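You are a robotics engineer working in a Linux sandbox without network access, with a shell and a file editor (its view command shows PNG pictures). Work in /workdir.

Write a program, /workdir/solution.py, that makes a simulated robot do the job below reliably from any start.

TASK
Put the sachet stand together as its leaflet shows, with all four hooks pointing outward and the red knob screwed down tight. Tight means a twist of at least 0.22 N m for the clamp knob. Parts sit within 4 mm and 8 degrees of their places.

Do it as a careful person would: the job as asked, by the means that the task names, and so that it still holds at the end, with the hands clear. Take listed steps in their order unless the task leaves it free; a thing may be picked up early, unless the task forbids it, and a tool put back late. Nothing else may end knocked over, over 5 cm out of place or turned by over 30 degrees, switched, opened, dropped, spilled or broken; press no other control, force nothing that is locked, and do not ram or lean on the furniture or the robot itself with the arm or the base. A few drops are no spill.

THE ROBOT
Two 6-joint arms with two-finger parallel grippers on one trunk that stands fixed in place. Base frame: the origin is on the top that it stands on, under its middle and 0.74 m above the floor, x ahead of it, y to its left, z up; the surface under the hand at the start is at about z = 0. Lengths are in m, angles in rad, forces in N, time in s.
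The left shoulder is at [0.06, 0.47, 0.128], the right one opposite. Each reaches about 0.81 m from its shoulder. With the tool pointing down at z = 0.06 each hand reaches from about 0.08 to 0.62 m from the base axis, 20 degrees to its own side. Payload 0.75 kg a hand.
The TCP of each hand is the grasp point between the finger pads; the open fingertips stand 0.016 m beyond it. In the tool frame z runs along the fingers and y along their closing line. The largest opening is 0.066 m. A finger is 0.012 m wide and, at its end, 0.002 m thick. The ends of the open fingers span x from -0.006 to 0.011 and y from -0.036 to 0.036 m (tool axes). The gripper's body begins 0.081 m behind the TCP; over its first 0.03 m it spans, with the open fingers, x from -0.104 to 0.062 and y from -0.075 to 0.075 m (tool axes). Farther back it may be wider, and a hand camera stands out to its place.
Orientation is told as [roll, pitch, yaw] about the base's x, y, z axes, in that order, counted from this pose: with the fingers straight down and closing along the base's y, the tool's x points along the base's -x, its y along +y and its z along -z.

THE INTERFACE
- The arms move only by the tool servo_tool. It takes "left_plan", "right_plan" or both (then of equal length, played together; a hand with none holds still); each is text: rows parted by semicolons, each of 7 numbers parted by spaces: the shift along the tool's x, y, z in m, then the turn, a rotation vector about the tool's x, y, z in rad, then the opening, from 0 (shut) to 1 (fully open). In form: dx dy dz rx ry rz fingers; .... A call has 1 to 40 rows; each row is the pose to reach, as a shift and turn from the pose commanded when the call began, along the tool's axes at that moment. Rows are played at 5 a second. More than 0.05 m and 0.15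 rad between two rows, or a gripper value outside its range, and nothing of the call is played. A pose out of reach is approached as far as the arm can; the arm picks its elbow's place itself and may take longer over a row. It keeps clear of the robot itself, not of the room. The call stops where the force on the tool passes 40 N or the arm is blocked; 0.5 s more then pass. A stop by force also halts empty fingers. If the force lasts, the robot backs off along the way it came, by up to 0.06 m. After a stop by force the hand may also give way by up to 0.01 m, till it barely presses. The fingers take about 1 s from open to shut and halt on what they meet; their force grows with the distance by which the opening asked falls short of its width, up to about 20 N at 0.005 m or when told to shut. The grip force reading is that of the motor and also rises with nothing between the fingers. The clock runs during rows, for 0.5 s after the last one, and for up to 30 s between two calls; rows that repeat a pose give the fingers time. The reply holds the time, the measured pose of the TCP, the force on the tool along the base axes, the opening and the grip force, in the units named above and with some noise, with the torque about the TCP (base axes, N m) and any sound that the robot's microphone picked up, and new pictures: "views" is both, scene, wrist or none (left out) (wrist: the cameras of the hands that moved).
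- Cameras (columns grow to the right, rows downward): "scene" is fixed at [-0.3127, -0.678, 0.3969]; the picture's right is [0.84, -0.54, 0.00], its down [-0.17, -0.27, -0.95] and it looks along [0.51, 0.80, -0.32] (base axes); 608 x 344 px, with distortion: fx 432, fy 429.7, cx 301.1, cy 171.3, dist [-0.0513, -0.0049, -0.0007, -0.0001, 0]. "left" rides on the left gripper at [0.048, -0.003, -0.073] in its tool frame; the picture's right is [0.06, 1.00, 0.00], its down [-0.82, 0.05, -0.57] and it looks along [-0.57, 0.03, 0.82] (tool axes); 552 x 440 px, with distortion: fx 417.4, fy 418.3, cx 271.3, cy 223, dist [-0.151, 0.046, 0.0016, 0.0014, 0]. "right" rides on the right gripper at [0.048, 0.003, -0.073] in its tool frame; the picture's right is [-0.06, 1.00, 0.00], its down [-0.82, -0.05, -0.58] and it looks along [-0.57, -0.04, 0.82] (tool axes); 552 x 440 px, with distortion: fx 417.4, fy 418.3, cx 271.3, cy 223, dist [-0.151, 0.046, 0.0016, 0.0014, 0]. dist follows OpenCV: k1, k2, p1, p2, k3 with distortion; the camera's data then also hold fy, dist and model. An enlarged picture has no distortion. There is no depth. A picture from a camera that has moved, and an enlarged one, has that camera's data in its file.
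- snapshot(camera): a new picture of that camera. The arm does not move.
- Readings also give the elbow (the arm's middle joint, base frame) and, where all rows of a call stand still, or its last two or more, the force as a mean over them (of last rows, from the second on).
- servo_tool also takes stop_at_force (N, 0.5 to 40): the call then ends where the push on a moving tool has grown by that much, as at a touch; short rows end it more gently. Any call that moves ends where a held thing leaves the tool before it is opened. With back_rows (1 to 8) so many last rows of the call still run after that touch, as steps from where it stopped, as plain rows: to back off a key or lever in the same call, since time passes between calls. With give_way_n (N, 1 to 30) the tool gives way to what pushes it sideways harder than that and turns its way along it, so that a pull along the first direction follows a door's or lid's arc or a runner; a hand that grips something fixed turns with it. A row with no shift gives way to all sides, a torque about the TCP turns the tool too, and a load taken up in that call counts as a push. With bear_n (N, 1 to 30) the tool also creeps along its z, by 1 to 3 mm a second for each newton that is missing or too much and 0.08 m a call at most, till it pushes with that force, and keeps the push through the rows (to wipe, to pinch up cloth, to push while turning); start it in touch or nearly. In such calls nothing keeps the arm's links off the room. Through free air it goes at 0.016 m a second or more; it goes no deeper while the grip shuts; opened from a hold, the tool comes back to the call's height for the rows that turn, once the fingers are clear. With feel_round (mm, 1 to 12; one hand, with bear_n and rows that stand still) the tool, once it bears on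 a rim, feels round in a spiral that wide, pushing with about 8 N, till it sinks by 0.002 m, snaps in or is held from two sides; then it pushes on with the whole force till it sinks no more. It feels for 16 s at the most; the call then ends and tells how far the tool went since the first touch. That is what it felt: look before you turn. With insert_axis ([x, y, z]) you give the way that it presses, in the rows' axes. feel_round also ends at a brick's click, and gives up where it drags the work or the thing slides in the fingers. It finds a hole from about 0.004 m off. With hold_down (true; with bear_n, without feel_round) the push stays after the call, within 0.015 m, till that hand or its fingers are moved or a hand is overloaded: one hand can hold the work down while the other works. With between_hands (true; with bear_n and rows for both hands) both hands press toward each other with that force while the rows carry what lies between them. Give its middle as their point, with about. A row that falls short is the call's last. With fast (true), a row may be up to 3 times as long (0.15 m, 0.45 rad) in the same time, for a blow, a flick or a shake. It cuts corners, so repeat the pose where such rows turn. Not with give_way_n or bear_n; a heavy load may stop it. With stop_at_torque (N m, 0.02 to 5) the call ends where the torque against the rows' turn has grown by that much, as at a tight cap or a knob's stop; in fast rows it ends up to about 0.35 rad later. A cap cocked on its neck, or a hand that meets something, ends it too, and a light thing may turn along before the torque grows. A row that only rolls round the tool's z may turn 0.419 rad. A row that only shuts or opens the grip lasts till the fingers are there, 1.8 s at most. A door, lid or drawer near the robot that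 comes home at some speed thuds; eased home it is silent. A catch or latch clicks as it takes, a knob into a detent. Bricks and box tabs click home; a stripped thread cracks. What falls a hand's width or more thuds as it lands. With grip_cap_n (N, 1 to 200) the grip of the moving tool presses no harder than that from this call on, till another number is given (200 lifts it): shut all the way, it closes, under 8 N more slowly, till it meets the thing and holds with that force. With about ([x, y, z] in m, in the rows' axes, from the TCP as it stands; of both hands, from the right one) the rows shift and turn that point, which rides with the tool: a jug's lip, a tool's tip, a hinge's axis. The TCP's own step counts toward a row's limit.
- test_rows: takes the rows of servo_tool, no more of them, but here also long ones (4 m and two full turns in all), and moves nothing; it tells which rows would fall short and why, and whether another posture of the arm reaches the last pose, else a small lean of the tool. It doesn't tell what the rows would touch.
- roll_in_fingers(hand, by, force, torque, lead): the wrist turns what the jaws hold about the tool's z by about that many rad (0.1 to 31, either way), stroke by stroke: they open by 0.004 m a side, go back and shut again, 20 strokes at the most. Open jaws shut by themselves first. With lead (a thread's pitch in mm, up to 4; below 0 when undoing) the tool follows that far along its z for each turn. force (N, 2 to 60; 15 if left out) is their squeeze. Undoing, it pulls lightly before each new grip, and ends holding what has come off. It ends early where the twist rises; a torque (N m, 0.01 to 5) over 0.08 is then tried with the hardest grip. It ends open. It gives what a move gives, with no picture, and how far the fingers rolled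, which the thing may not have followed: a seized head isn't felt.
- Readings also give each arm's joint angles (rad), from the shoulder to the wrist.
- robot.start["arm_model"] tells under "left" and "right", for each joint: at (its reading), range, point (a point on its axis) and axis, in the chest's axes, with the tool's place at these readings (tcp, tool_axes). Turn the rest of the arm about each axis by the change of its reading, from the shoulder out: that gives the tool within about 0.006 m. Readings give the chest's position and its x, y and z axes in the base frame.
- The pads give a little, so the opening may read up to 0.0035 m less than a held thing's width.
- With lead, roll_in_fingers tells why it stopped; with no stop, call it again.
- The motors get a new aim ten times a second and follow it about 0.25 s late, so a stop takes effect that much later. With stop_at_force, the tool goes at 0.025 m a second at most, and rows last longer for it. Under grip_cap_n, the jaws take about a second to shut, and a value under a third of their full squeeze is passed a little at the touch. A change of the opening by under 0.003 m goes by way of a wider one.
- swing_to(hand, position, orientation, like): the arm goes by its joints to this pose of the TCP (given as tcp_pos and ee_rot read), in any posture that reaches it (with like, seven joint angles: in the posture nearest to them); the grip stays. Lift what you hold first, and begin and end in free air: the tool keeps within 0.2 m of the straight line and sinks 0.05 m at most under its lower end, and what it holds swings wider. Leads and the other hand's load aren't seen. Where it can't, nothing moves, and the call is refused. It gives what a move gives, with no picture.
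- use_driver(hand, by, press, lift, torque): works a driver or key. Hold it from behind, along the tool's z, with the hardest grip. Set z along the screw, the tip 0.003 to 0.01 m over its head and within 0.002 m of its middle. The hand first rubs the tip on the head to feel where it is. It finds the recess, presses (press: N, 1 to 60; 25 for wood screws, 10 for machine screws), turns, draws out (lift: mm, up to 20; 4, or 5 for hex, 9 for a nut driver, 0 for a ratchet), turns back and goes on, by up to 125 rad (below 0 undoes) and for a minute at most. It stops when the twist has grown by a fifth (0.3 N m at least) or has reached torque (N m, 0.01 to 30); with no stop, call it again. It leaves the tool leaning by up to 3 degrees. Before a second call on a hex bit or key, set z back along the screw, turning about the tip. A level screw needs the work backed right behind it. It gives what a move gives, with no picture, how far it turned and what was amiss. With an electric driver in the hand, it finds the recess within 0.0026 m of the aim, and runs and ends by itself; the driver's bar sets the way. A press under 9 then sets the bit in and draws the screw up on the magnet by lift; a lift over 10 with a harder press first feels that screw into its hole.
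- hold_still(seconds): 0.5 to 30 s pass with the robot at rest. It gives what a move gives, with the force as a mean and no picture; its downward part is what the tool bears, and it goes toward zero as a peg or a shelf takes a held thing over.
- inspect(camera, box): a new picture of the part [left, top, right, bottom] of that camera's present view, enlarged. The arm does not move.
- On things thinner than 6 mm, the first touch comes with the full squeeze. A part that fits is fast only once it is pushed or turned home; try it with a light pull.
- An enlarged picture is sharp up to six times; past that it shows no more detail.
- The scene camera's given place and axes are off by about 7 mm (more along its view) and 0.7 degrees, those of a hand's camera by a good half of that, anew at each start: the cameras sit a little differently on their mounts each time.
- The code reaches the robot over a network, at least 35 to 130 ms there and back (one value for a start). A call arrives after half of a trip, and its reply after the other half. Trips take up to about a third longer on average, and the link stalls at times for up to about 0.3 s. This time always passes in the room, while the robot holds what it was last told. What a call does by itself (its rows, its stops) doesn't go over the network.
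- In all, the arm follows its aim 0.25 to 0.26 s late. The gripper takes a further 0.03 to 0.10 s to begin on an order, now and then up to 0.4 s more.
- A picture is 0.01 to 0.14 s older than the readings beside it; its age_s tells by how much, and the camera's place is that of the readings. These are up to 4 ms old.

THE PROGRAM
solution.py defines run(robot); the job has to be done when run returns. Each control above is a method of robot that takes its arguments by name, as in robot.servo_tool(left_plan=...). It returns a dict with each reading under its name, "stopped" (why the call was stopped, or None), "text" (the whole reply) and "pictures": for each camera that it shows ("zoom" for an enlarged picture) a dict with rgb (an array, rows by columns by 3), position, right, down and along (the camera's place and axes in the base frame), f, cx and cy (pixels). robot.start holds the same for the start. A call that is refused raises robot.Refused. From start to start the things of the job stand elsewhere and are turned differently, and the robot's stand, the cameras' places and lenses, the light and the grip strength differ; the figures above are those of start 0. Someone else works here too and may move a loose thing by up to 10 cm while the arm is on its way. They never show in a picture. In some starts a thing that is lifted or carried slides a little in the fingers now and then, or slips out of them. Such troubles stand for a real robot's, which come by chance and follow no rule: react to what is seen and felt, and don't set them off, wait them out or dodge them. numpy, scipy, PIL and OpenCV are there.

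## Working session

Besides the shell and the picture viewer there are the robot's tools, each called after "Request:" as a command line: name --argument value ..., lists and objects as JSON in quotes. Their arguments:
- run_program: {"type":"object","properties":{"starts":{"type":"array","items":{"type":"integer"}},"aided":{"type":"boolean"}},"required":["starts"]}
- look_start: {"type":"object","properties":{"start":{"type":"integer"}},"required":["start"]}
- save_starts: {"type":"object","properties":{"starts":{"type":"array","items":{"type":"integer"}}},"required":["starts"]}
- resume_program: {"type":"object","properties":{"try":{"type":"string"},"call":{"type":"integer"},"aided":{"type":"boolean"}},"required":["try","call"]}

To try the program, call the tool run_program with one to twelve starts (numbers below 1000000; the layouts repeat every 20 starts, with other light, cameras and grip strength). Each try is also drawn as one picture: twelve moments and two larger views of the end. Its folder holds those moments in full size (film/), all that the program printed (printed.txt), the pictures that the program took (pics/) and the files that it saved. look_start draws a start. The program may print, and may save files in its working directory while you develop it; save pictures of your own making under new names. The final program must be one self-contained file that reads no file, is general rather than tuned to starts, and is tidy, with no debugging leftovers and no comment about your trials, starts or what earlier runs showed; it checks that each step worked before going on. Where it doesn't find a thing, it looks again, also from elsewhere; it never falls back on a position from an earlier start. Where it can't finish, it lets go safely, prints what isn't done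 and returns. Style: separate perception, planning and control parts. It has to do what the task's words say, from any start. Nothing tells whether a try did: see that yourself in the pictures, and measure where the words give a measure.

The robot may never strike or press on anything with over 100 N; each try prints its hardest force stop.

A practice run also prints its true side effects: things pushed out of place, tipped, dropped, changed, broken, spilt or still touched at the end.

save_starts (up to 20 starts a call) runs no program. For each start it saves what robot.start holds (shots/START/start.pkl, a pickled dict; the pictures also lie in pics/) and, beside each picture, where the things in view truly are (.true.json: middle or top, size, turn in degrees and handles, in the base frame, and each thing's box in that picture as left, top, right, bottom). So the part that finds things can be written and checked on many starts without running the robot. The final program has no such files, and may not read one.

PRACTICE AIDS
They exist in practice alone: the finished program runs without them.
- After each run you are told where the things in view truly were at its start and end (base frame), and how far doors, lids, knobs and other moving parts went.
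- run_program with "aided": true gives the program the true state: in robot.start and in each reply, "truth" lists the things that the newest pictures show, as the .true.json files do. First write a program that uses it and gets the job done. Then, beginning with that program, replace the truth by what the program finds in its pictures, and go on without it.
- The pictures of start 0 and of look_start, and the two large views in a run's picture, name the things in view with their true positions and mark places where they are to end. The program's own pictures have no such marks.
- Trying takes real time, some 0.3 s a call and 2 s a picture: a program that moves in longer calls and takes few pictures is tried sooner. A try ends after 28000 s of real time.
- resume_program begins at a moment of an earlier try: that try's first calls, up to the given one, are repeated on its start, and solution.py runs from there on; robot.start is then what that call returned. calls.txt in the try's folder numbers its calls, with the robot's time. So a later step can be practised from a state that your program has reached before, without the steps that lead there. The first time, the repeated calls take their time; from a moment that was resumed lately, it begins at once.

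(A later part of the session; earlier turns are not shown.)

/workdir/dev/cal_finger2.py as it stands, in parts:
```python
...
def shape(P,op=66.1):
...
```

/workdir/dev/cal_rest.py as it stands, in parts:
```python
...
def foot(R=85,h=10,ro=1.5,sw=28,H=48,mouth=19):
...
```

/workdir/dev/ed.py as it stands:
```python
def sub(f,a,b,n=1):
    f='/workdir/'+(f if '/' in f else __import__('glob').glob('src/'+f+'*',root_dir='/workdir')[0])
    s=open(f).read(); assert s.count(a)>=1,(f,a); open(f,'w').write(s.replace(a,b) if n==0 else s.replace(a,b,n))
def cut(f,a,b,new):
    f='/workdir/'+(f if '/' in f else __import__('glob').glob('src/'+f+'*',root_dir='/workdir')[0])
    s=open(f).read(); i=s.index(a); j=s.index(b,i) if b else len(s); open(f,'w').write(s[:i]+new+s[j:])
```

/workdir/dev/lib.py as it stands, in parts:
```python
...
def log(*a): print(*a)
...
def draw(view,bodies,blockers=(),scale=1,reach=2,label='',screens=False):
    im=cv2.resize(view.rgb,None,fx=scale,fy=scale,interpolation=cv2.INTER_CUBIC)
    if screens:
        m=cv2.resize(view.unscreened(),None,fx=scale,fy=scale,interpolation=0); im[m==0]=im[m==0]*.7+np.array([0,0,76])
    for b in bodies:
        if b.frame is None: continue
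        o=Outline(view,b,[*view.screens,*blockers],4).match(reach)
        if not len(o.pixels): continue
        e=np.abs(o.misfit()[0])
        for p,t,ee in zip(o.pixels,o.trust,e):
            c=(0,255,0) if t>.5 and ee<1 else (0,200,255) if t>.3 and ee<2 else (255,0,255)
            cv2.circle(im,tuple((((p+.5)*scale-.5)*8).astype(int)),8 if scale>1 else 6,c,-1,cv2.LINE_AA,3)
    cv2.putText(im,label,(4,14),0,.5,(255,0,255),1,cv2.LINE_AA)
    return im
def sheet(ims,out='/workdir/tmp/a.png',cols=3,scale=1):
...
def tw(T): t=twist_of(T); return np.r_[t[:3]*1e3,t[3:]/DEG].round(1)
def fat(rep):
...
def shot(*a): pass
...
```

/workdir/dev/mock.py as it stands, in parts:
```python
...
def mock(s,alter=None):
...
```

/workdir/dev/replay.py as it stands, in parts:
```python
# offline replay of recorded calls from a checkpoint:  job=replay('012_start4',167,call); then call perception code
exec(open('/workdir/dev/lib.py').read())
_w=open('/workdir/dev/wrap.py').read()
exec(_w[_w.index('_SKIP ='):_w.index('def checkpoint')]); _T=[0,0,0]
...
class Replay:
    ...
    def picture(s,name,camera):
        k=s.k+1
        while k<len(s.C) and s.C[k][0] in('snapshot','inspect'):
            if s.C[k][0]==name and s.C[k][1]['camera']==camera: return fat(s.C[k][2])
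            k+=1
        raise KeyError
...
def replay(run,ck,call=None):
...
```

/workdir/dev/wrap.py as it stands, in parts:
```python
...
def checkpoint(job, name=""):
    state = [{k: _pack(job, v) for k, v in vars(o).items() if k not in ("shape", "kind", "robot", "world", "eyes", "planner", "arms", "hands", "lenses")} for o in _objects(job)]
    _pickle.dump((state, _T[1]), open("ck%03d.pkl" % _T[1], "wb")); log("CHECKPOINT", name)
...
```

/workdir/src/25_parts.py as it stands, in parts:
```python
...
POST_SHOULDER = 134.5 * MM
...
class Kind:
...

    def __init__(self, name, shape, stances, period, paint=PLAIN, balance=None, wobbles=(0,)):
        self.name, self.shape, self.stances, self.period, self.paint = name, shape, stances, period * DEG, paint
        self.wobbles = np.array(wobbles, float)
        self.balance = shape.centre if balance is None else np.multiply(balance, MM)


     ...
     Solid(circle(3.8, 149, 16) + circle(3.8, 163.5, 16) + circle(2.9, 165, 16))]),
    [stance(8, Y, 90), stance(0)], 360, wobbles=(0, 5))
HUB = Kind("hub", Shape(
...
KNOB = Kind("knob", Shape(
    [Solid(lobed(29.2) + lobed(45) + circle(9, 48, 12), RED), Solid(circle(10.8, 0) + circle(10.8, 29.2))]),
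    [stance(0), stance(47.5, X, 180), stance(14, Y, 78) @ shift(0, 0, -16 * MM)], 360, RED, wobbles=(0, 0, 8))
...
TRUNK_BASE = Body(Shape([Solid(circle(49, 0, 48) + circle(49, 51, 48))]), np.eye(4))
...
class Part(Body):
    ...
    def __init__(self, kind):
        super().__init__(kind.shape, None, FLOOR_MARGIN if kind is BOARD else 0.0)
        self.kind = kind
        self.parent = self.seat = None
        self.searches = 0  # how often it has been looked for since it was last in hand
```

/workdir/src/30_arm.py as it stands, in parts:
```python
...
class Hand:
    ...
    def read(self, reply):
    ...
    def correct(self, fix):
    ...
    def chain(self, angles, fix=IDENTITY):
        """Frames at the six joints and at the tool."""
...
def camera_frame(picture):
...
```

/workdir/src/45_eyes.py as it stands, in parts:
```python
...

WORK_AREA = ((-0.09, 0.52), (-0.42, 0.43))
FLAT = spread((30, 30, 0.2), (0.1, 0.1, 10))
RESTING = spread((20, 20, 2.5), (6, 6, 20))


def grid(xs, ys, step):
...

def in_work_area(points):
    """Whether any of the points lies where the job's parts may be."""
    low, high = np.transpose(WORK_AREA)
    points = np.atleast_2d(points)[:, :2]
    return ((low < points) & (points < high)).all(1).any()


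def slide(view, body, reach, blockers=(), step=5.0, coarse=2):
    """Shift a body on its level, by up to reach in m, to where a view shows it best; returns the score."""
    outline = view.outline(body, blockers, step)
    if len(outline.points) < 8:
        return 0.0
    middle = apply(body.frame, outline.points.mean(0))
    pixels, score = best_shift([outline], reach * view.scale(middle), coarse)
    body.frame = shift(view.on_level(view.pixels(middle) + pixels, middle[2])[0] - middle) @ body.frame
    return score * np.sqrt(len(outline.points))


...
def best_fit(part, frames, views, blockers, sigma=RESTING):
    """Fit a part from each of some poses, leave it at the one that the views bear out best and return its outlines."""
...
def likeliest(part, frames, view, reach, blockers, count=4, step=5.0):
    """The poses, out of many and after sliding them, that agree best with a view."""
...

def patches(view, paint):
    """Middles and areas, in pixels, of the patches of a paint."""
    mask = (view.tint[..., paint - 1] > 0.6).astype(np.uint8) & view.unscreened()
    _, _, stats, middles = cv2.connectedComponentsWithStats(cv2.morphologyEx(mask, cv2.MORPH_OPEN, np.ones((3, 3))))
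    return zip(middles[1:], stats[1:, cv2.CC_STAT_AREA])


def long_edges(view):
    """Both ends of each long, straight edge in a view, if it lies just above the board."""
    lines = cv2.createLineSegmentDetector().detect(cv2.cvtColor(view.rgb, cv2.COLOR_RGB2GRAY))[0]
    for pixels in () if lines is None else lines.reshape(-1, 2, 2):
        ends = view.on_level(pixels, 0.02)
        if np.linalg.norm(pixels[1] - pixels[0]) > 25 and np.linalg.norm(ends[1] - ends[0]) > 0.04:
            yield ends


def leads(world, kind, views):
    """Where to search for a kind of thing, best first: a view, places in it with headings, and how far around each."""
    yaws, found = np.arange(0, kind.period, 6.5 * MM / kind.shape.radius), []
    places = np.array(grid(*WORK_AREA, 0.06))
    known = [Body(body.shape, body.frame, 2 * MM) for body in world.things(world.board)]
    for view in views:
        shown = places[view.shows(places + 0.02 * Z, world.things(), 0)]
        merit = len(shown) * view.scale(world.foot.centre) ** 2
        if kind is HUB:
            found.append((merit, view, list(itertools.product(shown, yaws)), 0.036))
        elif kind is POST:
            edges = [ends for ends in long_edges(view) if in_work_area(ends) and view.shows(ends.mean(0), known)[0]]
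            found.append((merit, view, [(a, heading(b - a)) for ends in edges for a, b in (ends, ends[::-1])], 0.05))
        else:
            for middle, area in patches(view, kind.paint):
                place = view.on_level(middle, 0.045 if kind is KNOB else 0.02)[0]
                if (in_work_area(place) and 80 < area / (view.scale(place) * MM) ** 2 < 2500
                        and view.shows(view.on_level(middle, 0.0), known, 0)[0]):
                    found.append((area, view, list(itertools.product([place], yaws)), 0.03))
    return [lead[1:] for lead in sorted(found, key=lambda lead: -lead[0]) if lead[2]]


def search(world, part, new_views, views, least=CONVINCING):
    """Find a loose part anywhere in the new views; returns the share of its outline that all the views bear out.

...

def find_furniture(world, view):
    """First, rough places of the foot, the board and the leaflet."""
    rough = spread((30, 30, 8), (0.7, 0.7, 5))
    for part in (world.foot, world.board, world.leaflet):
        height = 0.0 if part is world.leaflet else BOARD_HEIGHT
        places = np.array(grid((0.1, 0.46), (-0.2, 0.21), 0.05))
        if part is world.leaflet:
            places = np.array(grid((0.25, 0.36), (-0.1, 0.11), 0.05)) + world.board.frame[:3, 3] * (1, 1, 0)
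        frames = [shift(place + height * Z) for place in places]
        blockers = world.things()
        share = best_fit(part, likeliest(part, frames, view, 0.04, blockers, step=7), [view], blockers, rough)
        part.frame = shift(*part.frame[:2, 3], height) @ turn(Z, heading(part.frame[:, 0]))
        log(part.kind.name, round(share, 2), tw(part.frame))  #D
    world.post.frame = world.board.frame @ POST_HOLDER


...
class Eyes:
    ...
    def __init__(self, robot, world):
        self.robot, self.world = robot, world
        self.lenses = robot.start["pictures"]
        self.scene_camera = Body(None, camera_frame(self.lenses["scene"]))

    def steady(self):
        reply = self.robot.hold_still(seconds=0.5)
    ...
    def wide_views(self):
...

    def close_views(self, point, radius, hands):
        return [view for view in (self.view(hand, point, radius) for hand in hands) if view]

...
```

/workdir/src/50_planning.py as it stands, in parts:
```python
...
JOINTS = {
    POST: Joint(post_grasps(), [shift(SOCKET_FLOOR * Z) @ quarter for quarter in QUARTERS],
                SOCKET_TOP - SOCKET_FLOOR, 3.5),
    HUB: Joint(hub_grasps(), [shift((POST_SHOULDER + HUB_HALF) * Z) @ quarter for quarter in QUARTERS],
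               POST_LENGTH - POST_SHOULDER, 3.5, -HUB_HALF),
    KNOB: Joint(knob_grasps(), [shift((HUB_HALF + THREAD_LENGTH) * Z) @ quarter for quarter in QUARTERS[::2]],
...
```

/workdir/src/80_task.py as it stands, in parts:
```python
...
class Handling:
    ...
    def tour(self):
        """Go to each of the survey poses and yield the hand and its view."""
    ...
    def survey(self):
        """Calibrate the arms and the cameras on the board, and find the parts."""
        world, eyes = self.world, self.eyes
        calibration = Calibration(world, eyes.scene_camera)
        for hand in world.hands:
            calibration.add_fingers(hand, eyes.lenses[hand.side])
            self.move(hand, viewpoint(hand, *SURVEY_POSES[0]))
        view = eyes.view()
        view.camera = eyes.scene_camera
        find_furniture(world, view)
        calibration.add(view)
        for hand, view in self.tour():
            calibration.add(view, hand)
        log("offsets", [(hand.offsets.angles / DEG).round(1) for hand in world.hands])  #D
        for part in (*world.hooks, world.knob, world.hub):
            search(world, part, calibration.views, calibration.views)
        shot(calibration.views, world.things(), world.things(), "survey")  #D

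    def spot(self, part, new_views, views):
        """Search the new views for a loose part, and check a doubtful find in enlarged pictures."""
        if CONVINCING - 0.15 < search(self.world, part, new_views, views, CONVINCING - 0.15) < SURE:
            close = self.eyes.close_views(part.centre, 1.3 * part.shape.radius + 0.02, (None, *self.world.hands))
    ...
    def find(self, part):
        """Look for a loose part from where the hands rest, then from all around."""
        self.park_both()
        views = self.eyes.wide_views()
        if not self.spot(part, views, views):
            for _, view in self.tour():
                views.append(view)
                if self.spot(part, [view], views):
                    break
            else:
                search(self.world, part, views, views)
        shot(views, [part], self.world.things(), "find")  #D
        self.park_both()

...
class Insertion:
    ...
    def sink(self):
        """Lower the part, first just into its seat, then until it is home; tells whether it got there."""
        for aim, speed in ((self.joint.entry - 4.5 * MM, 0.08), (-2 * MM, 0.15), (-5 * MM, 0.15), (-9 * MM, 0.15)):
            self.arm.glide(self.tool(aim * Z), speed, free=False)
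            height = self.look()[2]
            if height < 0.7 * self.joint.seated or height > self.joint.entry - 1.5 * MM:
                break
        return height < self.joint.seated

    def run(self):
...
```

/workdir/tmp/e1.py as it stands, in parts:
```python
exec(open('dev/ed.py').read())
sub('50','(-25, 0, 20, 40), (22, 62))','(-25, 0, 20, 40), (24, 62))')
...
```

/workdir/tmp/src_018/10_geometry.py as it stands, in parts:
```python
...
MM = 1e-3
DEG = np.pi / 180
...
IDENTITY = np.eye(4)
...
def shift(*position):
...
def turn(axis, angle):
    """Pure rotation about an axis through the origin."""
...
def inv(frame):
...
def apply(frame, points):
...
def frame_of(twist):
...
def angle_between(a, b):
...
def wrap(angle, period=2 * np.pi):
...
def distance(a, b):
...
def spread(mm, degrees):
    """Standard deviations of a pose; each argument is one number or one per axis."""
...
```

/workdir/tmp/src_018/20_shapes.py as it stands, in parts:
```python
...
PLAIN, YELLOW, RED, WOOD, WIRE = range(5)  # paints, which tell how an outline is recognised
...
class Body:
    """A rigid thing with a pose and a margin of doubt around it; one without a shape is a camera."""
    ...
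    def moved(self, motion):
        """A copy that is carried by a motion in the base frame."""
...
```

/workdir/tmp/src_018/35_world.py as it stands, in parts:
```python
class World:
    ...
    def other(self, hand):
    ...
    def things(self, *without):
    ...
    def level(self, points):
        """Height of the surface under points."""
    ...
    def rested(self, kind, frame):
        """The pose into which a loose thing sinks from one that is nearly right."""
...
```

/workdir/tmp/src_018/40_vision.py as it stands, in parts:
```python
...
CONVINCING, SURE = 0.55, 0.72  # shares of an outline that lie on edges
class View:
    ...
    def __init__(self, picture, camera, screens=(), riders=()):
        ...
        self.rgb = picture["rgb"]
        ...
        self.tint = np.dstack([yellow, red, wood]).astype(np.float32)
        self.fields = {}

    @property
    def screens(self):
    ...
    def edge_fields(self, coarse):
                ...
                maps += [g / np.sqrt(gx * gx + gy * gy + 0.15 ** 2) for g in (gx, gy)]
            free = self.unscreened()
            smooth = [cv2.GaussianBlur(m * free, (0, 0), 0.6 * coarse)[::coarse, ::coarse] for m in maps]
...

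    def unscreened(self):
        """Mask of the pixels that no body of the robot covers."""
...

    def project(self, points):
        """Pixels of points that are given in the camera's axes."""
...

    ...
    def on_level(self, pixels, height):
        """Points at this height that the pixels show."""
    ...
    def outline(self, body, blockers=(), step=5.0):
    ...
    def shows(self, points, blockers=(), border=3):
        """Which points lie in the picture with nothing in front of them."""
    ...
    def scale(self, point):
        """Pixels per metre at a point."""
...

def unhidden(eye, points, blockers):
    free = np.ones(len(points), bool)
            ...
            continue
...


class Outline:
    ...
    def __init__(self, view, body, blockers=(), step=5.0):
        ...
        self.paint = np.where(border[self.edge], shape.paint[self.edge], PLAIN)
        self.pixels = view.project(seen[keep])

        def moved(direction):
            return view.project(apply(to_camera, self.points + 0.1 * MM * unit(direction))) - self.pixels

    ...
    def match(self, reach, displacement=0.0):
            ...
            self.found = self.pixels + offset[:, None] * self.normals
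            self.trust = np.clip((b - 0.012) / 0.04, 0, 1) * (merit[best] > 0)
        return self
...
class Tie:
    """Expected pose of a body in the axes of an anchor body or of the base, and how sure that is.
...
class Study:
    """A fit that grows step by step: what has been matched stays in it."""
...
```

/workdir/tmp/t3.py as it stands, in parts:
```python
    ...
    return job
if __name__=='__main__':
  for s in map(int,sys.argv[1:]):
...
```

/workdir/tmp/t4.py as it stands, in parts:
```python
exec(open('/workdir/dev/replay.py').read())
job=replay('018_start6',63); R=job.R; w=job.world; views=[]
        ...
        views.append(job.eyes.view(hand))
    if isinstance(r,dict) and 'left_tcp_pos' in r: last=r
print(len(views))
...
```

View /workdir/tmp/a.png

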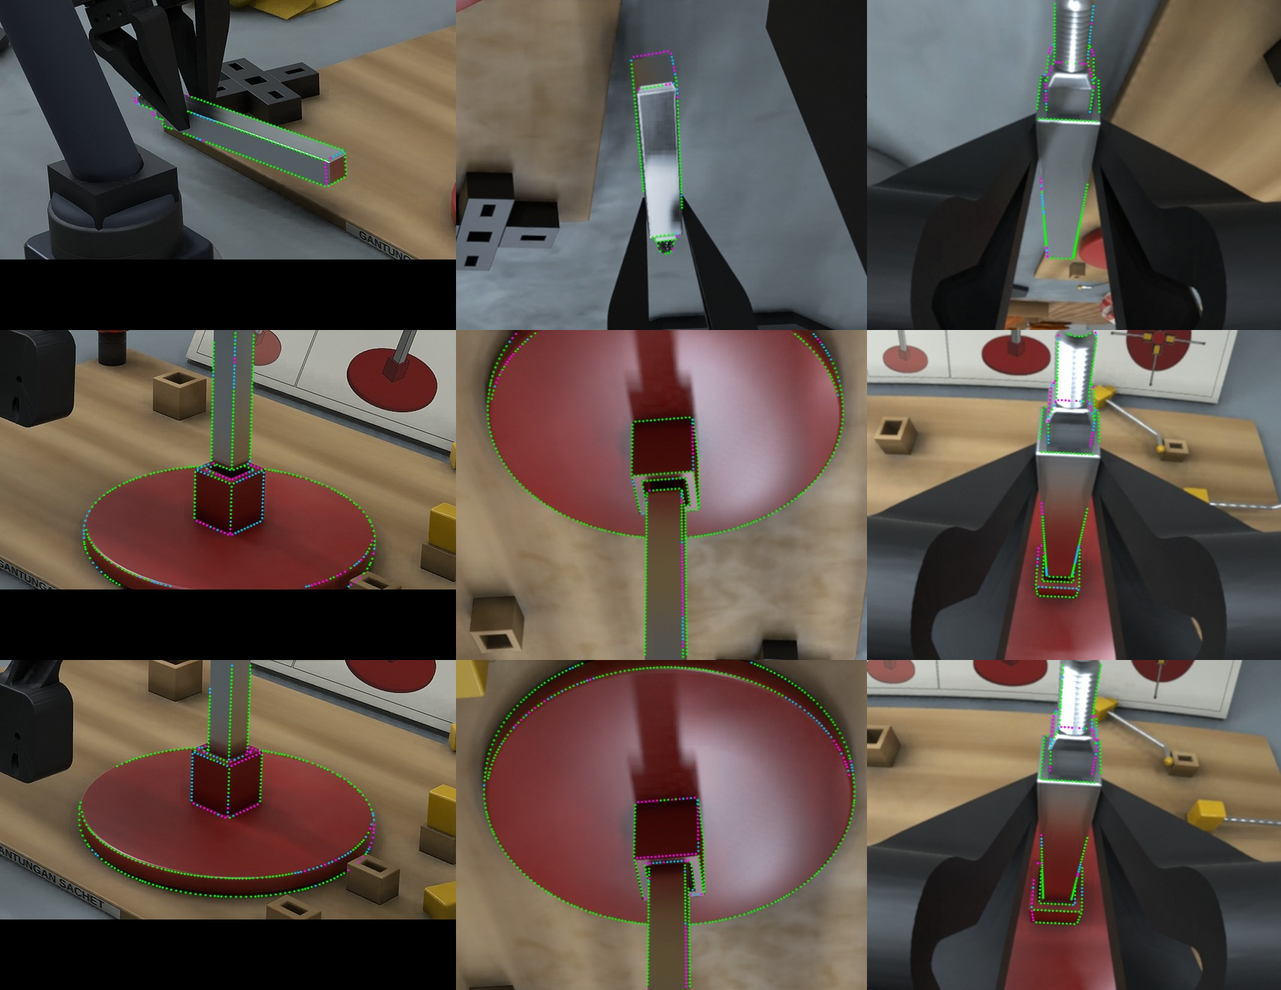

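```bash
cd /workdir && cat > tmp/e2.py <<'EOF'
exec(open('dev/ed.py').read())
sub('40','''        self.fields = {}

''','''        self.heeded = np.ones(self.rgb.shape[:2], bool)  # the pixels whose edges count
        self.fields = {}

''')
sub('40','free = self.unscreened()','free = self.searched()')
cut('40','    def unscreened','    def project','''    def covered(self, bodies, border):
        """Mask of the pixels that the bodies cover, with a border so many pixels wide."""
        mask = np.zeros(self.heeded.shape, np.uint8)
        for body in bodies:
            for solid in body.shape.solids:
                points = apply(inv(self.camera.frame) @ body.frame, solid.probes)
                points = points[points[:, 2] > 0.7 * np.linalg.norm(points[:, :2], axis=1)]
                if len(points) > 2:
                    cv2.fillConvexPoly(mask, cv2.convexHull(np.rint(self.project(points)).astype(np.int32)), 1)
        return widened(mask, border)

    def searched(self):
        return self.heeded & ~self.covered(self.screens, 3)

    def changes(self, earlier):
        """Mask of what has changed since an earlier view from about the same place."""
        pixels = np.indices(self.size).T
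        sources = earlier.pixels(self.on_level(pixels, 0.01)).reshape(pixels.shape).astype(np.float32)
        then, kernel = cv2.remap(earlier.shade, sources, None, cv2.INTER_LINEAR), np.ones((5, 5))
        excess = np.maximum(cv2.erode(then, kernel) - self.shade, self.shade - cv2.dilate(then, kernel)).max(2)
        return widened(cv2.blur(excess.clip(0, 0.08), (3, 3)) > 0.03, 7)

''')
sub('40','''def unhidden(''','''def widened(mask, border):
    return cv2.dilate(mask.astype(np.uint8), np.ones((2 * border + 1,) * 2)) > 0


def unhidden(''')
sub('40','''        self.pixels = view.project(seen[keep])
''','''        self.pixels = view.project(seen[keep])
        self.heeded = view.heeded[tuple(self.pixels.astype(int).T[::-1])]
''')
sub('40','* (merit[best] > 0)','* (merit[best] > 0) * self.heeded')
cut('45','def patches','def find_furniture','''def patches(view, paint):
    """Middles and areas, in pixels, of the patches of a paint."""
    mask = ((view.tint[..., paint - 1] > 0.6) & view.searched()).astype(np.uint8)
    _, _, stats, middles = cv2.connectedComponentsWithStats(cv2.morphologyEx(mask, cv2.MORPH_OPEN, np.ones((3, 3))))
    return zip(middles[1:], stats[1:, cv2.CC_STAT_AREA])


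def leads(world, kind, views):
    """Where to search for a kind of thing, best first: a view, places in it and how far around each."""
    found, known = [], [Body(body.shape, body.frame, 2 * MM) for body in world.things(world.board, world.foot)]
    for view in views:
        if kind.paint == PLAIN:
            places = np.array(grid(*WORK_AREA, 0.06)) + 0.02 * Z
            places = places[view.shows(places, [world.leaflet, TRUNK_BASE], 0)]
            merit, searched = len(places) * view.scale(world.foot.centre) ** 2, view.searched()
            places = [place for place, (u, v) in zip(places, view.pixels(places).astype(int))
                      if widened(searched, int(0.03 * view.scale(place)))[v, u]]
            found += [(merit, view, places, 0.036)] if places else []
        else:
            for middle, area in patches(view, kind.paint):
                place = view.on_level(middle, 0.04 if kind is KNOB else 0.02)[0]
                if (in_work_area(place) and 80 < area / (view.scale(place) * MM) ** 2 < 2500
                        and view.shows(view.on_level(middle, 0.012), known, 0)[0]):
                    found.append((area, view, [place], 0.03))
    return [lead[1:] for lead in sorted(found, key=lambda lead: -lead[0])]


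def guesses(world, part, views, blockers):
    """For each lead, the few resting poses that suit its view best."""
    kind = part.kind
    yaws = [turn(Z, yaw) for yaw in np.arange(0, kind.period, 6.5 * MM / kind.shape.radius)]
    for view, places, reach in leads(world, kind, views):
        frames = [shift(*place[:2], world.level(place)) @ yaw @ stance
                  for place in places for yaw in yaws for stance in kind.stances]
        frames = likeliest(part, frames, view, reach, blockers, 12)
        yield frames[:3] + likeliest(part, [world.rested(kind, frame) for frame in frames], view, 0.015, blockers)


def shaken(part, views, blockers):
    """The pose of a part that may lean on something: the best of many fits, each from around the best one so far."""
    views = sorted(views, key=lambda view: -view.outline(part, blockers).heeded.sum())[:4]
    study, best, pivot = Study(blockers), None, shift(part.shape.centre)
    for number, size in enumerate(np.linspace(1, 0.2, 90)):
        part.frame = best.frames[part] if best else part.frame
        tie = Tie(part, size * LEANING, frame=part.frame @ part.kind.twins[number % len(part.kind.twins)], pivot=pivot)
        attempt = study.attempt(views, [part], [tie], number and 2 * number + 1)
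        best = attempt if not best or attempt.evidence > best.evidence else best
    return best.frames[part]


def search(world, part, new_views, views, least=CONVINCING):
    """Find a loose part where it is thought to be or anywhere in the new views; returns how well all views bear that out.

    The part's pose is None where no find has a share above least.
    """
    kind, blockers, best = part.kind, world.things(part), (least, None)
    for frames in itertools.chain([] if part.frame is None else [[part.frame]], guesses(world, part, new_views, blockers)):
        share = best_fit(part, frames, views, blockers)
        if share > 0.35:
            share = best_fit(part, [part.frame, world.rested(kind, part.frame)], views, blockers)
        log("search", kind.name, round(share, 2), tw(part.frame))  #D
        if part.first_seen and share > 0.2:
            share = best_fit(part, [part.frame, shaken(part, views, blockers)], views, blockers)
            log("  shaken", round(share, 2), tw(part.frame))  #D
        known = any(distance(part.frame, body.frame) < 0.01 for body in blockers)
        if share > best[0] and in_work_area(apply(part.frame, kind.shape.points)) and not known:
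            best = share, part.frame
        part.frame = None
        if best[0] > SURE:
            break
    part.frame = best[1]
    return best[0]


''')
sub('45','''RESTING = spread((20, 20, 2.5), (6, 6, 20))
''','''RESTING, LEANING = spread((20, 20, 2.5), (6, 6, 20)), spread(10, 20)
''')
sub('45','''        self.scene_camera = Body(None, camera_frame(self.lenses["scene"]))
''','''        self.scene_camera = Body(None, camera_frame(self.lenses["scene"]))
        self.first_views = []
''')
sub('45','''    def close_views(''','''    def news(self, view, part):
        """Narrow a view down to where a part that has moved may be: what has changed, less the other parts."""
        world = self.world
        earlier = min(self.first_views, key=lambda other: distance(other.camera.frame, view.camera.frame))
        if part.first_seen and distance(earlier.camera.frame, view.camera.frame) < 0.02:
            others = [other for other in (world.post, world.hub, world.knob, *world.hooks) if other.frame is not None]
            view.heeded = (view.changes(earlier) | view.covered([part.first_seen], 7)) & ~view.covered(others, 0)
        return view

    def close_views(''')
sub('25','''        self.searches = 0 ''','''        self.first_seen = None  # a body that stays where the part was in the first views
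        self.searches = 0 ''')
sub('25','''balance=None, wobbles=(0,)):''','''balance=None, wobbles=(0,), twins=()):''')
sub('25','''        self.wobbles = np.array(wobbles, float)
''','''        self.wobbles, self.twins = np.array(wobbles, float), [IDENTITY, *twins]
''')
sub('25','''360, wobbles=(0, 5))''','''360, wobbles=(0, 5), twins=[shift(POST_SHOULDER * Z) @ turn(X, np.pi)])''')
sub('80','''        shot(calibration.views, world.things(), world.things(), "survey")  #D
''','''        shot(calibration.views, world.things(), world.things(), "survey")  #D
        eyes.first_views = calibration.views
        for part in world.parts:
            part.first_seen = None if part.frame is None else Body(part.shape, part.frame)
''')
sub('80','''        views = self.eyes.wide_views()
        if not self.spot(part, views, views):
            for _, view in self.tour():
                views.append(view)
''','''        views = [self.eyes.news(view, part) for view in self.eyes.wide_views()]
        if not self.spot(part, views, views):
            for _, view in self.tour():
                views.append(self.eyes.news(view, part))
''')
sub('80','''        return height < self.joint.seated
''','''        return height < max(self.joint.seated, 0.3 * self.joint.entry)
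''')
sub('dev/wrap.py','''"hands", "lenses")''','''"hands", "lenses", "first_views", "first_seen")''')
sub('dev/lib.py','m=cv2.resize(view.unscreened(),','m=cv2.resize(view.searched().astype(np.uint8),')
EOF
python3 tmp/e2.py && cat > dev/refind.py <<'EOF'
# offline test of the search on recorded views: refind(run, ck, part name, first call, last call)
exec(open('/workdir/dev/replay.py').read())
def views_of(job,a,b):
    R,w,out=job.R,job.world,[]; last=R.C[0][2]
    for k,(n,kw,r) in enumerate(R.C[:b+1]):
        if k>a and n=='snapshot':
            for h in w.hands: h.load=None; h.read(last); h.correct(IDENTITY)
            R.snapshot=lambda camera: fat(r)
            out.append(job.eyes.view({'scene':None,'left':w.hands[0],'right':w.hands[1]}[kw['camera']]))
        if isinstance(r,dict) and 'left_tcp_pos' in r: last=r
    return out
def truth(R,k,name):
    for n,kw,r in R.C[k::-1]:
        T=isinstance(r,dict) and r.get('truth'); T=T and (T['things'] if isinstance(T,dict) else T)
        t=[(np.round(np.array(t['centre'])*1e3),t.get('tilt')) for t in T or [] if name in t['name']]
        if t: return t
CEN={'hook':(41.5,0,3.5),'knob':(0,0,23.5),'post':(0,0,82.5),'hub':(0,0,0)}
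def refind(run,ck,name,end,show=None):
    first=replay(run,41).world; job=replay(run,ck); w=job.world
    part=next((h.load for h in w.hands if h.load),None) or next(p for p in w.parts if p.kind.name==name and (p.frame is None or name!='hook'))
    for p,f in zip(w.parts,first.parts): p.first_seen=None if f.frame is None else Body(p.shape,f.frame)
    job.eyes.first_views=views_of(job,0,41); views=views_of(job,ck+5,end); part.frame=None
    k=next(k for k,v in enumerate(views) if v.size[0]>560); views=[job.eyes.news(v,part) for v in views[k:]]
    t=time.time(); s=search(w,part,views[:3],views[:3],.4)
    for k in range(3,len(views)):
        if s>SURE: break
        part.frame=None; s=search(w,part,[views[k]],views[:k+1],.4)
    print('==',run,ck,name,'%.2f'%s,part.frame is not None and (apply(part.frame,np.array(CEN[name])*MM)*1e3).round(),part.frame is not None and round(angle_between(part.frame[:3,2],Z)/DEG),truth(job.R,end,name),'t %.0f'%(time.time()-t),flush=True)
    ims=[draw(v,[part],w.things(),screens=True) for v in views[:3]]
    return job,part,ims
CASES=[('019_start3',63,'post',81),('019_start11',63,'post',81),('019_start10',59,'post',94),('019_start10',403,'knob',457),('019_start4',63,'post',81),('019_start4',102,'post',121),('019_start4',241,'hub',259),('019_start4',346,'knob',363),('019_start4',573,'hook',591),('019_start10',320,'hub',338)]
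if __name__=='__main__':
    ims=[]
    for k in map(int,sys.argv[1:]): ims+=refind(*CASES[k])[2]
    sheet(ims,cols=3,scale=.8 if len(ims)>6 else 1)
EOF
python3 dev/refind.py 0 1 2 3
```

```text
search post 0.33 [ 477.7 -194.4    8.1  -68.6   68.    71.9]
  shaken 0.34 [ 477.7 -194.2    8.3  -67.6   64.8   76.2]
search post 0.73 [269.3 -28.9  47.6 -77.5  77.9  66.3]
  shaken 0.87 [267.9 -24.6  65.3 -83.3  81.6  60.4]
== 019_start3 63 post 0.87 [266.  54.  40.] 108 [(array([263.,  53.,  40.]), 109)] t 266
search post 0.71 [261.7 -26.6  49.4 -78.3  77.   56.3]
  shaken 0.78 [264.4 -17.5  36.4 -74.   71.8  61. ]
== 019_start11 63 post 0.78 [268.  64.  27.] 96 [(array([267.,  65.,  27.]), 98)] t 64
search post 0.72 [151.3  18.9   6.9 -74.3  65.3  75.5]
  shaken 0.72 [151.2  19.    6.7 -74.3  65.1  75.5]
== 019_start10 59 post 0.72 [140. 101.   8.] 89 [(array([139., 101.,   8.]), 90)] t 52
search knob 0.15 [ 269.  -164.9    9.     1.5    1.1 -106.1]
search knob 0.1 [291.3 -40.9  23.7   1.7   0.1 143.9]
search knob 0.1 [ 249.7 -105.5   33.6  -78.6   47.3   95.5]
search knob 0.1 [ 278.7  -49.1   23.    -0.5    1.  -121. ]
search knob 0.5 [463.6 105.1  20.2 -49.8  81.5  64.2]
  shaken 0.54 [465.  105.2  18.1 -54.2  73.5  63.5]
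search knob 0.12 [267.6 -37.2  33.7  29.2  71.1 -17.3]
search knob 0.13 [ 314.1  -85.8   33.5   98.8    4.1 -122.4]
search knob 0.06 [ 278.   -40.8   33.5   87.1   25.6 -100.5]
search knob 0.07 [281.6 -59.9  23.2  -0.6  -1.1  67.8]
search knob 0.05 [247.1  -8.2  56.3  29.8 177.2  -0.3]
search knob 0.14 [ 271.8 -122.5   33.1  -71.3   57.5  104.1]
search knob 0.62 [452.7 172.1  24.6  41.7  89.2 -42.1]
  shaken 0.84 [449.5 170.   32.6  42.8  99.5 -33.1]
== 019_start10 403 knob 0.84 [465. 153.  26.] 106 [(array([463., 157.,  26.]), 106)] t 51
```

View /workdir/tmp/a.png

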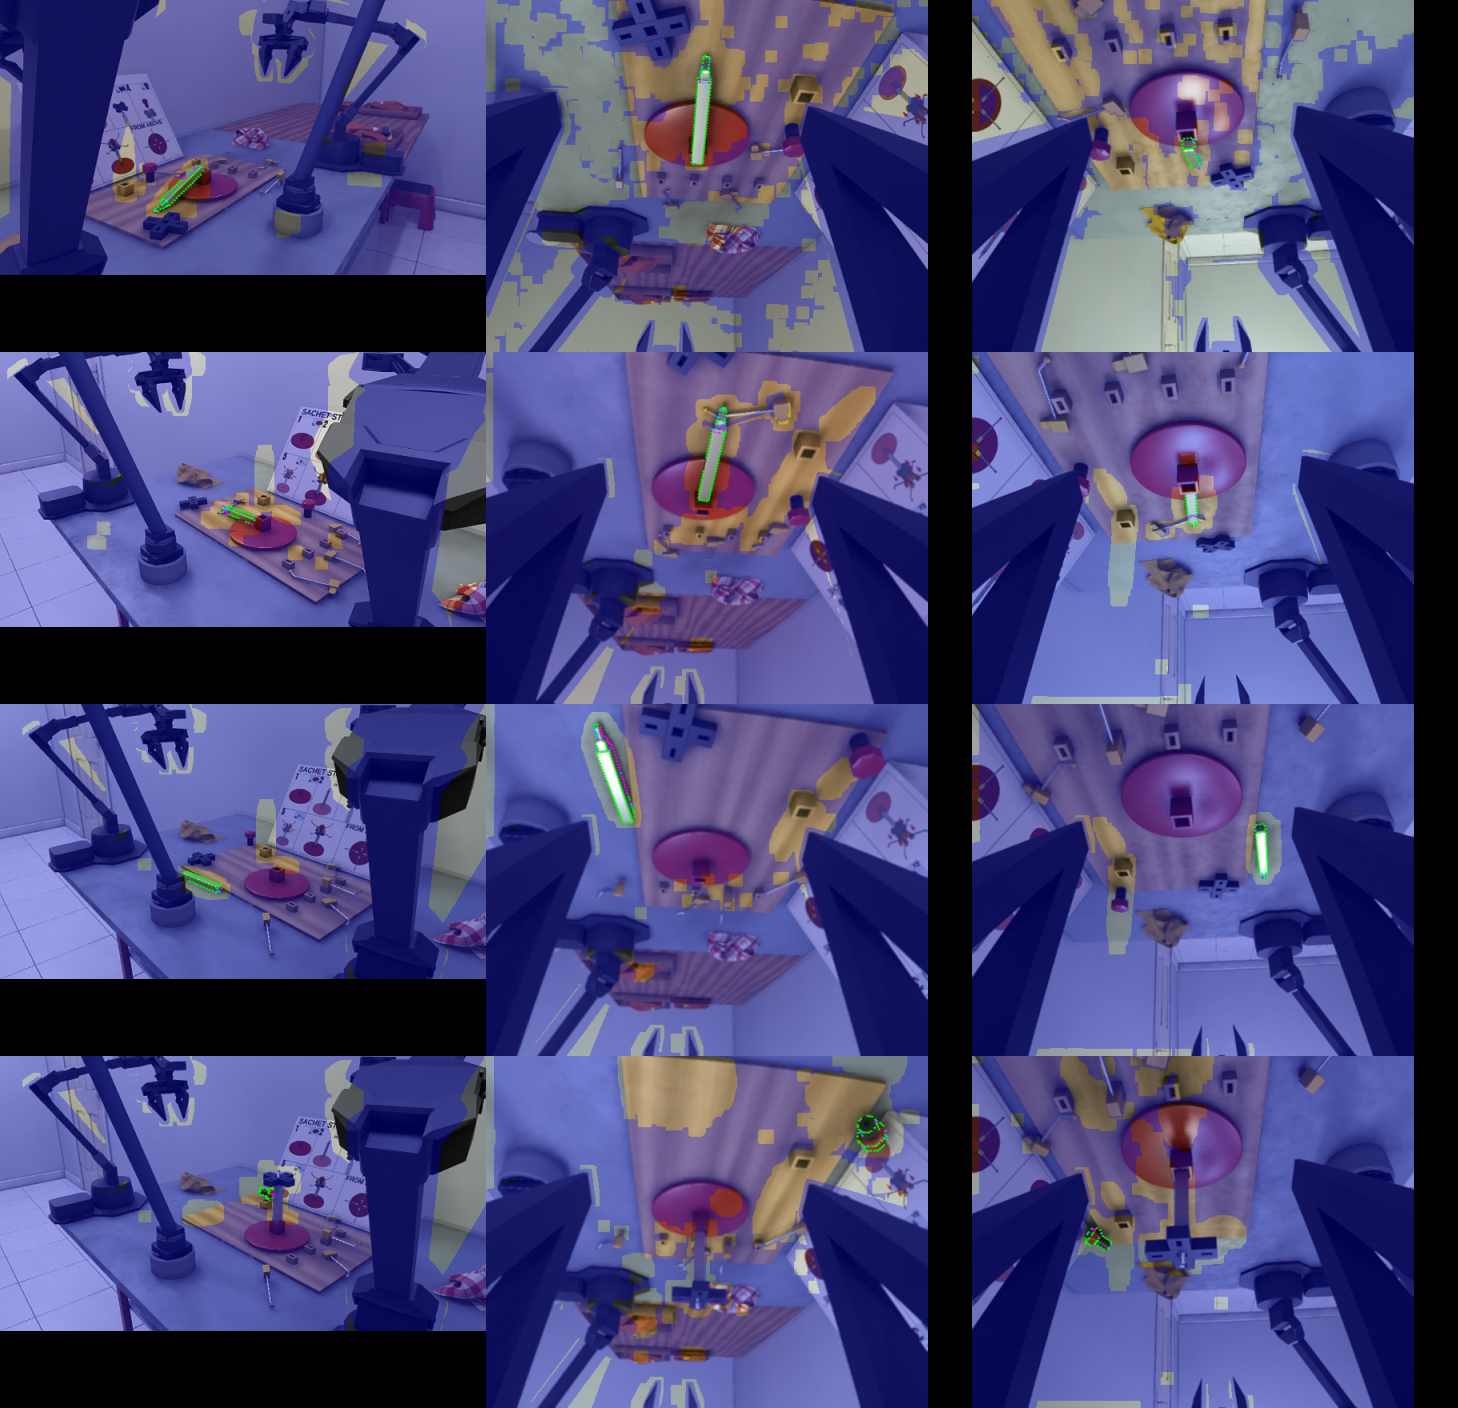

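```bash
cd /workdir && cat > tmp/e3.py <<'EOF'
exec(open('dev/ed.py').read())
sub('40','''        excess = np.maximum''','''        then *= np.median(self.shade / (then + 1e-6), (0, 1))
        excess = np.maximum''')
sub('45','''            merit, searched = len(places) * view.scale(world.foot.centre) ** 2, view.searched()
            places = [place for place, (u, v) in zip(places, view.pixels(places).astype(int))
                      if widened(searched, int(0.03 * view.scale(place)))[v, u]]
''','''            merit = len(places) * view.scale(world.foot.centre) ** 2
            gaps = cv2.distanceTransform(np.uint8(~view.searched()), cv2.DIST_L2, 3)
            places = [place for place, (u, v) in zip(places, view.pixels(places).astype(int))
                      if gaps[v, u] < 0.025 * view.scale(place)]
''')
EOF
python3 tmp/e3.py; (python3 dev/refind.py 4 5 6 9 > tmp/o1.txt; cp tmp/a.png tmp/b.png) & sleep 45; python3 dev/refind.py 0 3 7 8; wait; cat tmp/o1.txt
```

```text
search post 0.72 [269.2 -28.7  47.6 -77.3  78.2  66.6]
  shaken 0.87 [267.9 -24.6  65.3 -83.3  81.6  60.4]
== 019_start3 63 post 0.87 [266.  54.  40.] 108 [(array([263.,  53.,  40.]), 109)] t 43
search knob 0.14 [ 300.7 -140.    34.8 -109.4    7.   135.7]
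search knob 0.11 [298.7 -81.4  23.   -1.1   0.8 110.5]
search knob 0.53 [463.7 105.4  20.3 -51.1  80.4  64.6]
  shaken 0.55 [464.7 105.3  18.6 -54.2  74.1  63. ]
search knob 0.14 [ 271.8  -55.5   22.8   -0.3    0.3 -135.5]
search knob 0.07 [281.2 -47.2  23.   -0.1   0.3  -0.9]
search knob 0.15 [270.7 -58.1  23.2  -0.5  -0.4  65.5]
search knob 0.15 [ 263.4 -115.    33.1  -47.3   65.5   38.1]
search knob 0.09 [274.5 -39.9  34.   83.9  27.3 -98.9]
search knob 0.11 [275.2 -53.2  33.7  63.8  50.4 -67.1]
search knob 0.03 [246.3  -5.   56.7 -11.4 178.8   0.5]
search knob 0.18 [ 270.8 -122.6   33.6  -72.7   49.4   92. ]
search knob 0.62 [452.7 172.1  24.6  41.7  89.2 -42.1]
  shaken 0.85 [449.6 170.   32.5  40.4 101.  -35.5]
== 019_start10 403 knob 0.85 [465. 153.  26.] 106 [(array([463., 157.,  26.]), 106)] t 41
search knob 0.19 [ 266.5 -126.7   69.   -79.9  150.1   14.9]
search knob 0.2 [294.4   4.4  34.8  46.   68.6 -57.6]
  shaken 0.18 [293.3   3.3  34.9  44.6  69.  -57.7]
search knob 0.12 [290.8   5.2  34.   15.3  77.2 -40.9]
search knob 0.9 [ -30.3 -158.9   47.7  119.4  133.7    0. ]
  shaken 0.9 [ -30.3 -159.2   47.4  111.1  139.9   -1.3]
== 019_start4 346 knob 0.90 [ -30. -160.   24.] 178 [(array([ -32., -160.,   24.]), 180)] t 36
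search hook 0.76 [ 303.5 -178.2   31.2   53.1 -169.4    0.5]
  shaken 0.79 [ 303.3 -178.5   31.5   53.1 -169.8    0.3]
== 019_start4 573 hook 0.79 [ 269. -202.   30.] 178 [(array([ 265., -202.,   27.]), 180), (array([  84., -174.,    7.]), 16), (array([ 345., -279.,   16.]), 90), (array([374., -77.,  16.]), 90)] t 22
search post 0.74 [ 361.3   34.1   17.  -108.3   30.2  107.8]
  shaken 0.75 [ 361.4   34.    17.1 -108.3   29.9  107.6]
== 019_start4 63 post 0.75 [292.  79.  17.] 90 [(array([290.,  78.,  17.]), 90)] t 41
search post 0.79 [ 354.6   38.4   16.7 -108.7   29.8  107.8]
  shaken 0.78 [ 354.6   38.4   16.7 -108.7   29.6  107.6]
== 019_start4 102 post 0.78 [285.  83.  17.] 90 [(array([283.,  82.,  17.]), 90)] t 50
search hub 0.92 [186.3 168.4  17.6  -0.6   0.2  14.2]
  shaken 0.92 [186.3 168.4  17.6  -0.6   0.2  14.3]
== 019_start4 241 hub 0.92 [186. 168.  18.] 1 [(array([184., 169.,  17.]), 0)] t 16
search hub 0.93 [308.9 154.7  16.8   0.6   0.2  57.1]
  shaken 0.92 [308.9 154.7  16.8   0.7   0.2  57.1]
== 019_start10 320 hub 0.92 [309. 155.  17.] 1 [(array([307., 158.,  17.]), 0)] t 15
```

```bash
cd /workdir && cat > tmp/e4.py <<'EOF'
exec(open('dev/ed.py').read())
sub('45','''WORK_AREA = ((-0.09, 0.52), (-0.42, 0.43))
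''','''KIT_AREA, STRAY_AREA = ((-0.09, 0.52), (-0.42, 0.43)), ((-0.21, 0.64), (-0.66, 0.67))  # ranges of x and y
''')
cut('45','def in_work_area','def slide','''def area_of(part):
    """Where a part may be: with the kit at first, farther off once it has been moved."""
    return STRAY_AREA if part.first_seen else KIT_AREA


def within(area, point):
    return all(low < number < high for number, (low, high) in zip(point, area))


''')
sub('45','''def leads(world, kind, views):
    """Where to search for a kind of thing, best first: a view, places in it and how far around each."""
    found, known = [], [Body(body.shape, body.frame, 2 * MM) for body in world.things(world.board, world.foot)]
''','''def leads(world, part, views):
    """Where to search for a part, best first: a view, places in it and how far around each."""
    kind, found = part.kind, []
    known = [Body(body.shape, body.frame, 2 * MM) for body in world.things(world.board, world.foot, part)]
''')
sub('45','grid(*WORK_AREA, 0.06)','grid(*area_of(part), 0.06)')
sub('45','if (in_work_area(place) and','if (within(area_of(part), place) and')
sub('45','leads(world, kind, views)','leads(world, part, views)')
sub('45','in_work_area(apply(part.frame, kind.shape.points))','within(area_of(part), part.centre)')
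EOF
python3 tmp/e4.py; cat > tmp/t5.py <<'EOF'
exec(open('/workdir/dev/mock.py').read().split("if __name__")[0])
def fr(v): return frame_of(np.r_[np.array(v[:3])*MM,np.array(v[3:])*DEG])
def built(w,n):
    for p,par in [(w.post,w.foot),(w.hub,w.post),(w.knob,w.hub)][:n]:
        p.parent=par; p.seat=JOINTS[p.kind].seats[0]; p.frame=par.frame@p.seat
def case(s,n,name,v):
    def alter(w):
        built(w,n); getattr(w,name).frame=fr(v); w.hooks[:]=[]; w.parts[:]=w.parts[:6]
    mock(s,alter)
def case2(s,n,name,v):
    def alter(w):
        built(w,n); getattr(w,name).frame=fr(v)
        part=getattr(w,name); w.undone=lambda:[] if part.parent else [name]
    mock(s,alter)
if __name__=='__main__':
    print(tw(fr([267.9,-24.6,65.3,-83.3,81.6,60.4])))
    case2(3,0,'post',[267.9,-24.6,65.3,-83.3,81.6,60.4])
    case2(11,0,'post',[264.4,-17.5,36.4,-74,71.8,61])
    case2(10,2,'knob',[449.6,170,32.5,40.4,101,-35.5])
EOF
python3 tmp/t5.py
```

```text
[267.9 -24.6  65.3 -83.3  81.6  60.4]Traceback (most recent call last):
  File "/workdir/tmp/t5.py", line 17, in <module>
    case2(3,0,'post',[267.9,-24.6,65.3,-83.3,81.6,60.4])
    ~~~~~^^^^^^^^^^^^^^^^^^^^^^^^^^^^^^^^^^^^^^^^^^^^^^^
  File "/workdir/tmp/t5.py", line 14, in case2
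    mock(s,alter)
    ~~~~^^^^^^^^^
  File "<string>", line 36, in mock
  File "/workdir/src/80_task.py", line 426, in assemble
    self.review()
    ~~~~~~~~~~~^^
  File "/workdir/src/80_task.py", line 412, in review
    any(self.confirm(hand, hook, self.world.hub) for hand in self.world.hands)
    ~~~^^^^^^^^^^^^^^^^^^^^^^^^^^^^^^^^^^^^^^^^^^^^^^^^^^^^^^^^^^^^^^^^^^^^^^^
  File "/workdir/src/80_task.py", line 412, in <genexpr>
    any(self.confirm(hand, hook, self.world.hub) for hand in self.world.hands)
        ~~~~~~~~~~~~^^^^^^^^^^^^^^^^^^^^^^^^^^^^
  File "/workdir/src/80_task.py", line 263, in confirm
    miss = self.eyes.follow_seated(hand, part, parent, joint.entry)
  File "<string>", line 28, in seated
ValueError: matmul: Input operand 1 does not have enough dimensions (has 0, gufunc core with signature (n?,k),(k,m?)->(n?,m?) requires 1)
```

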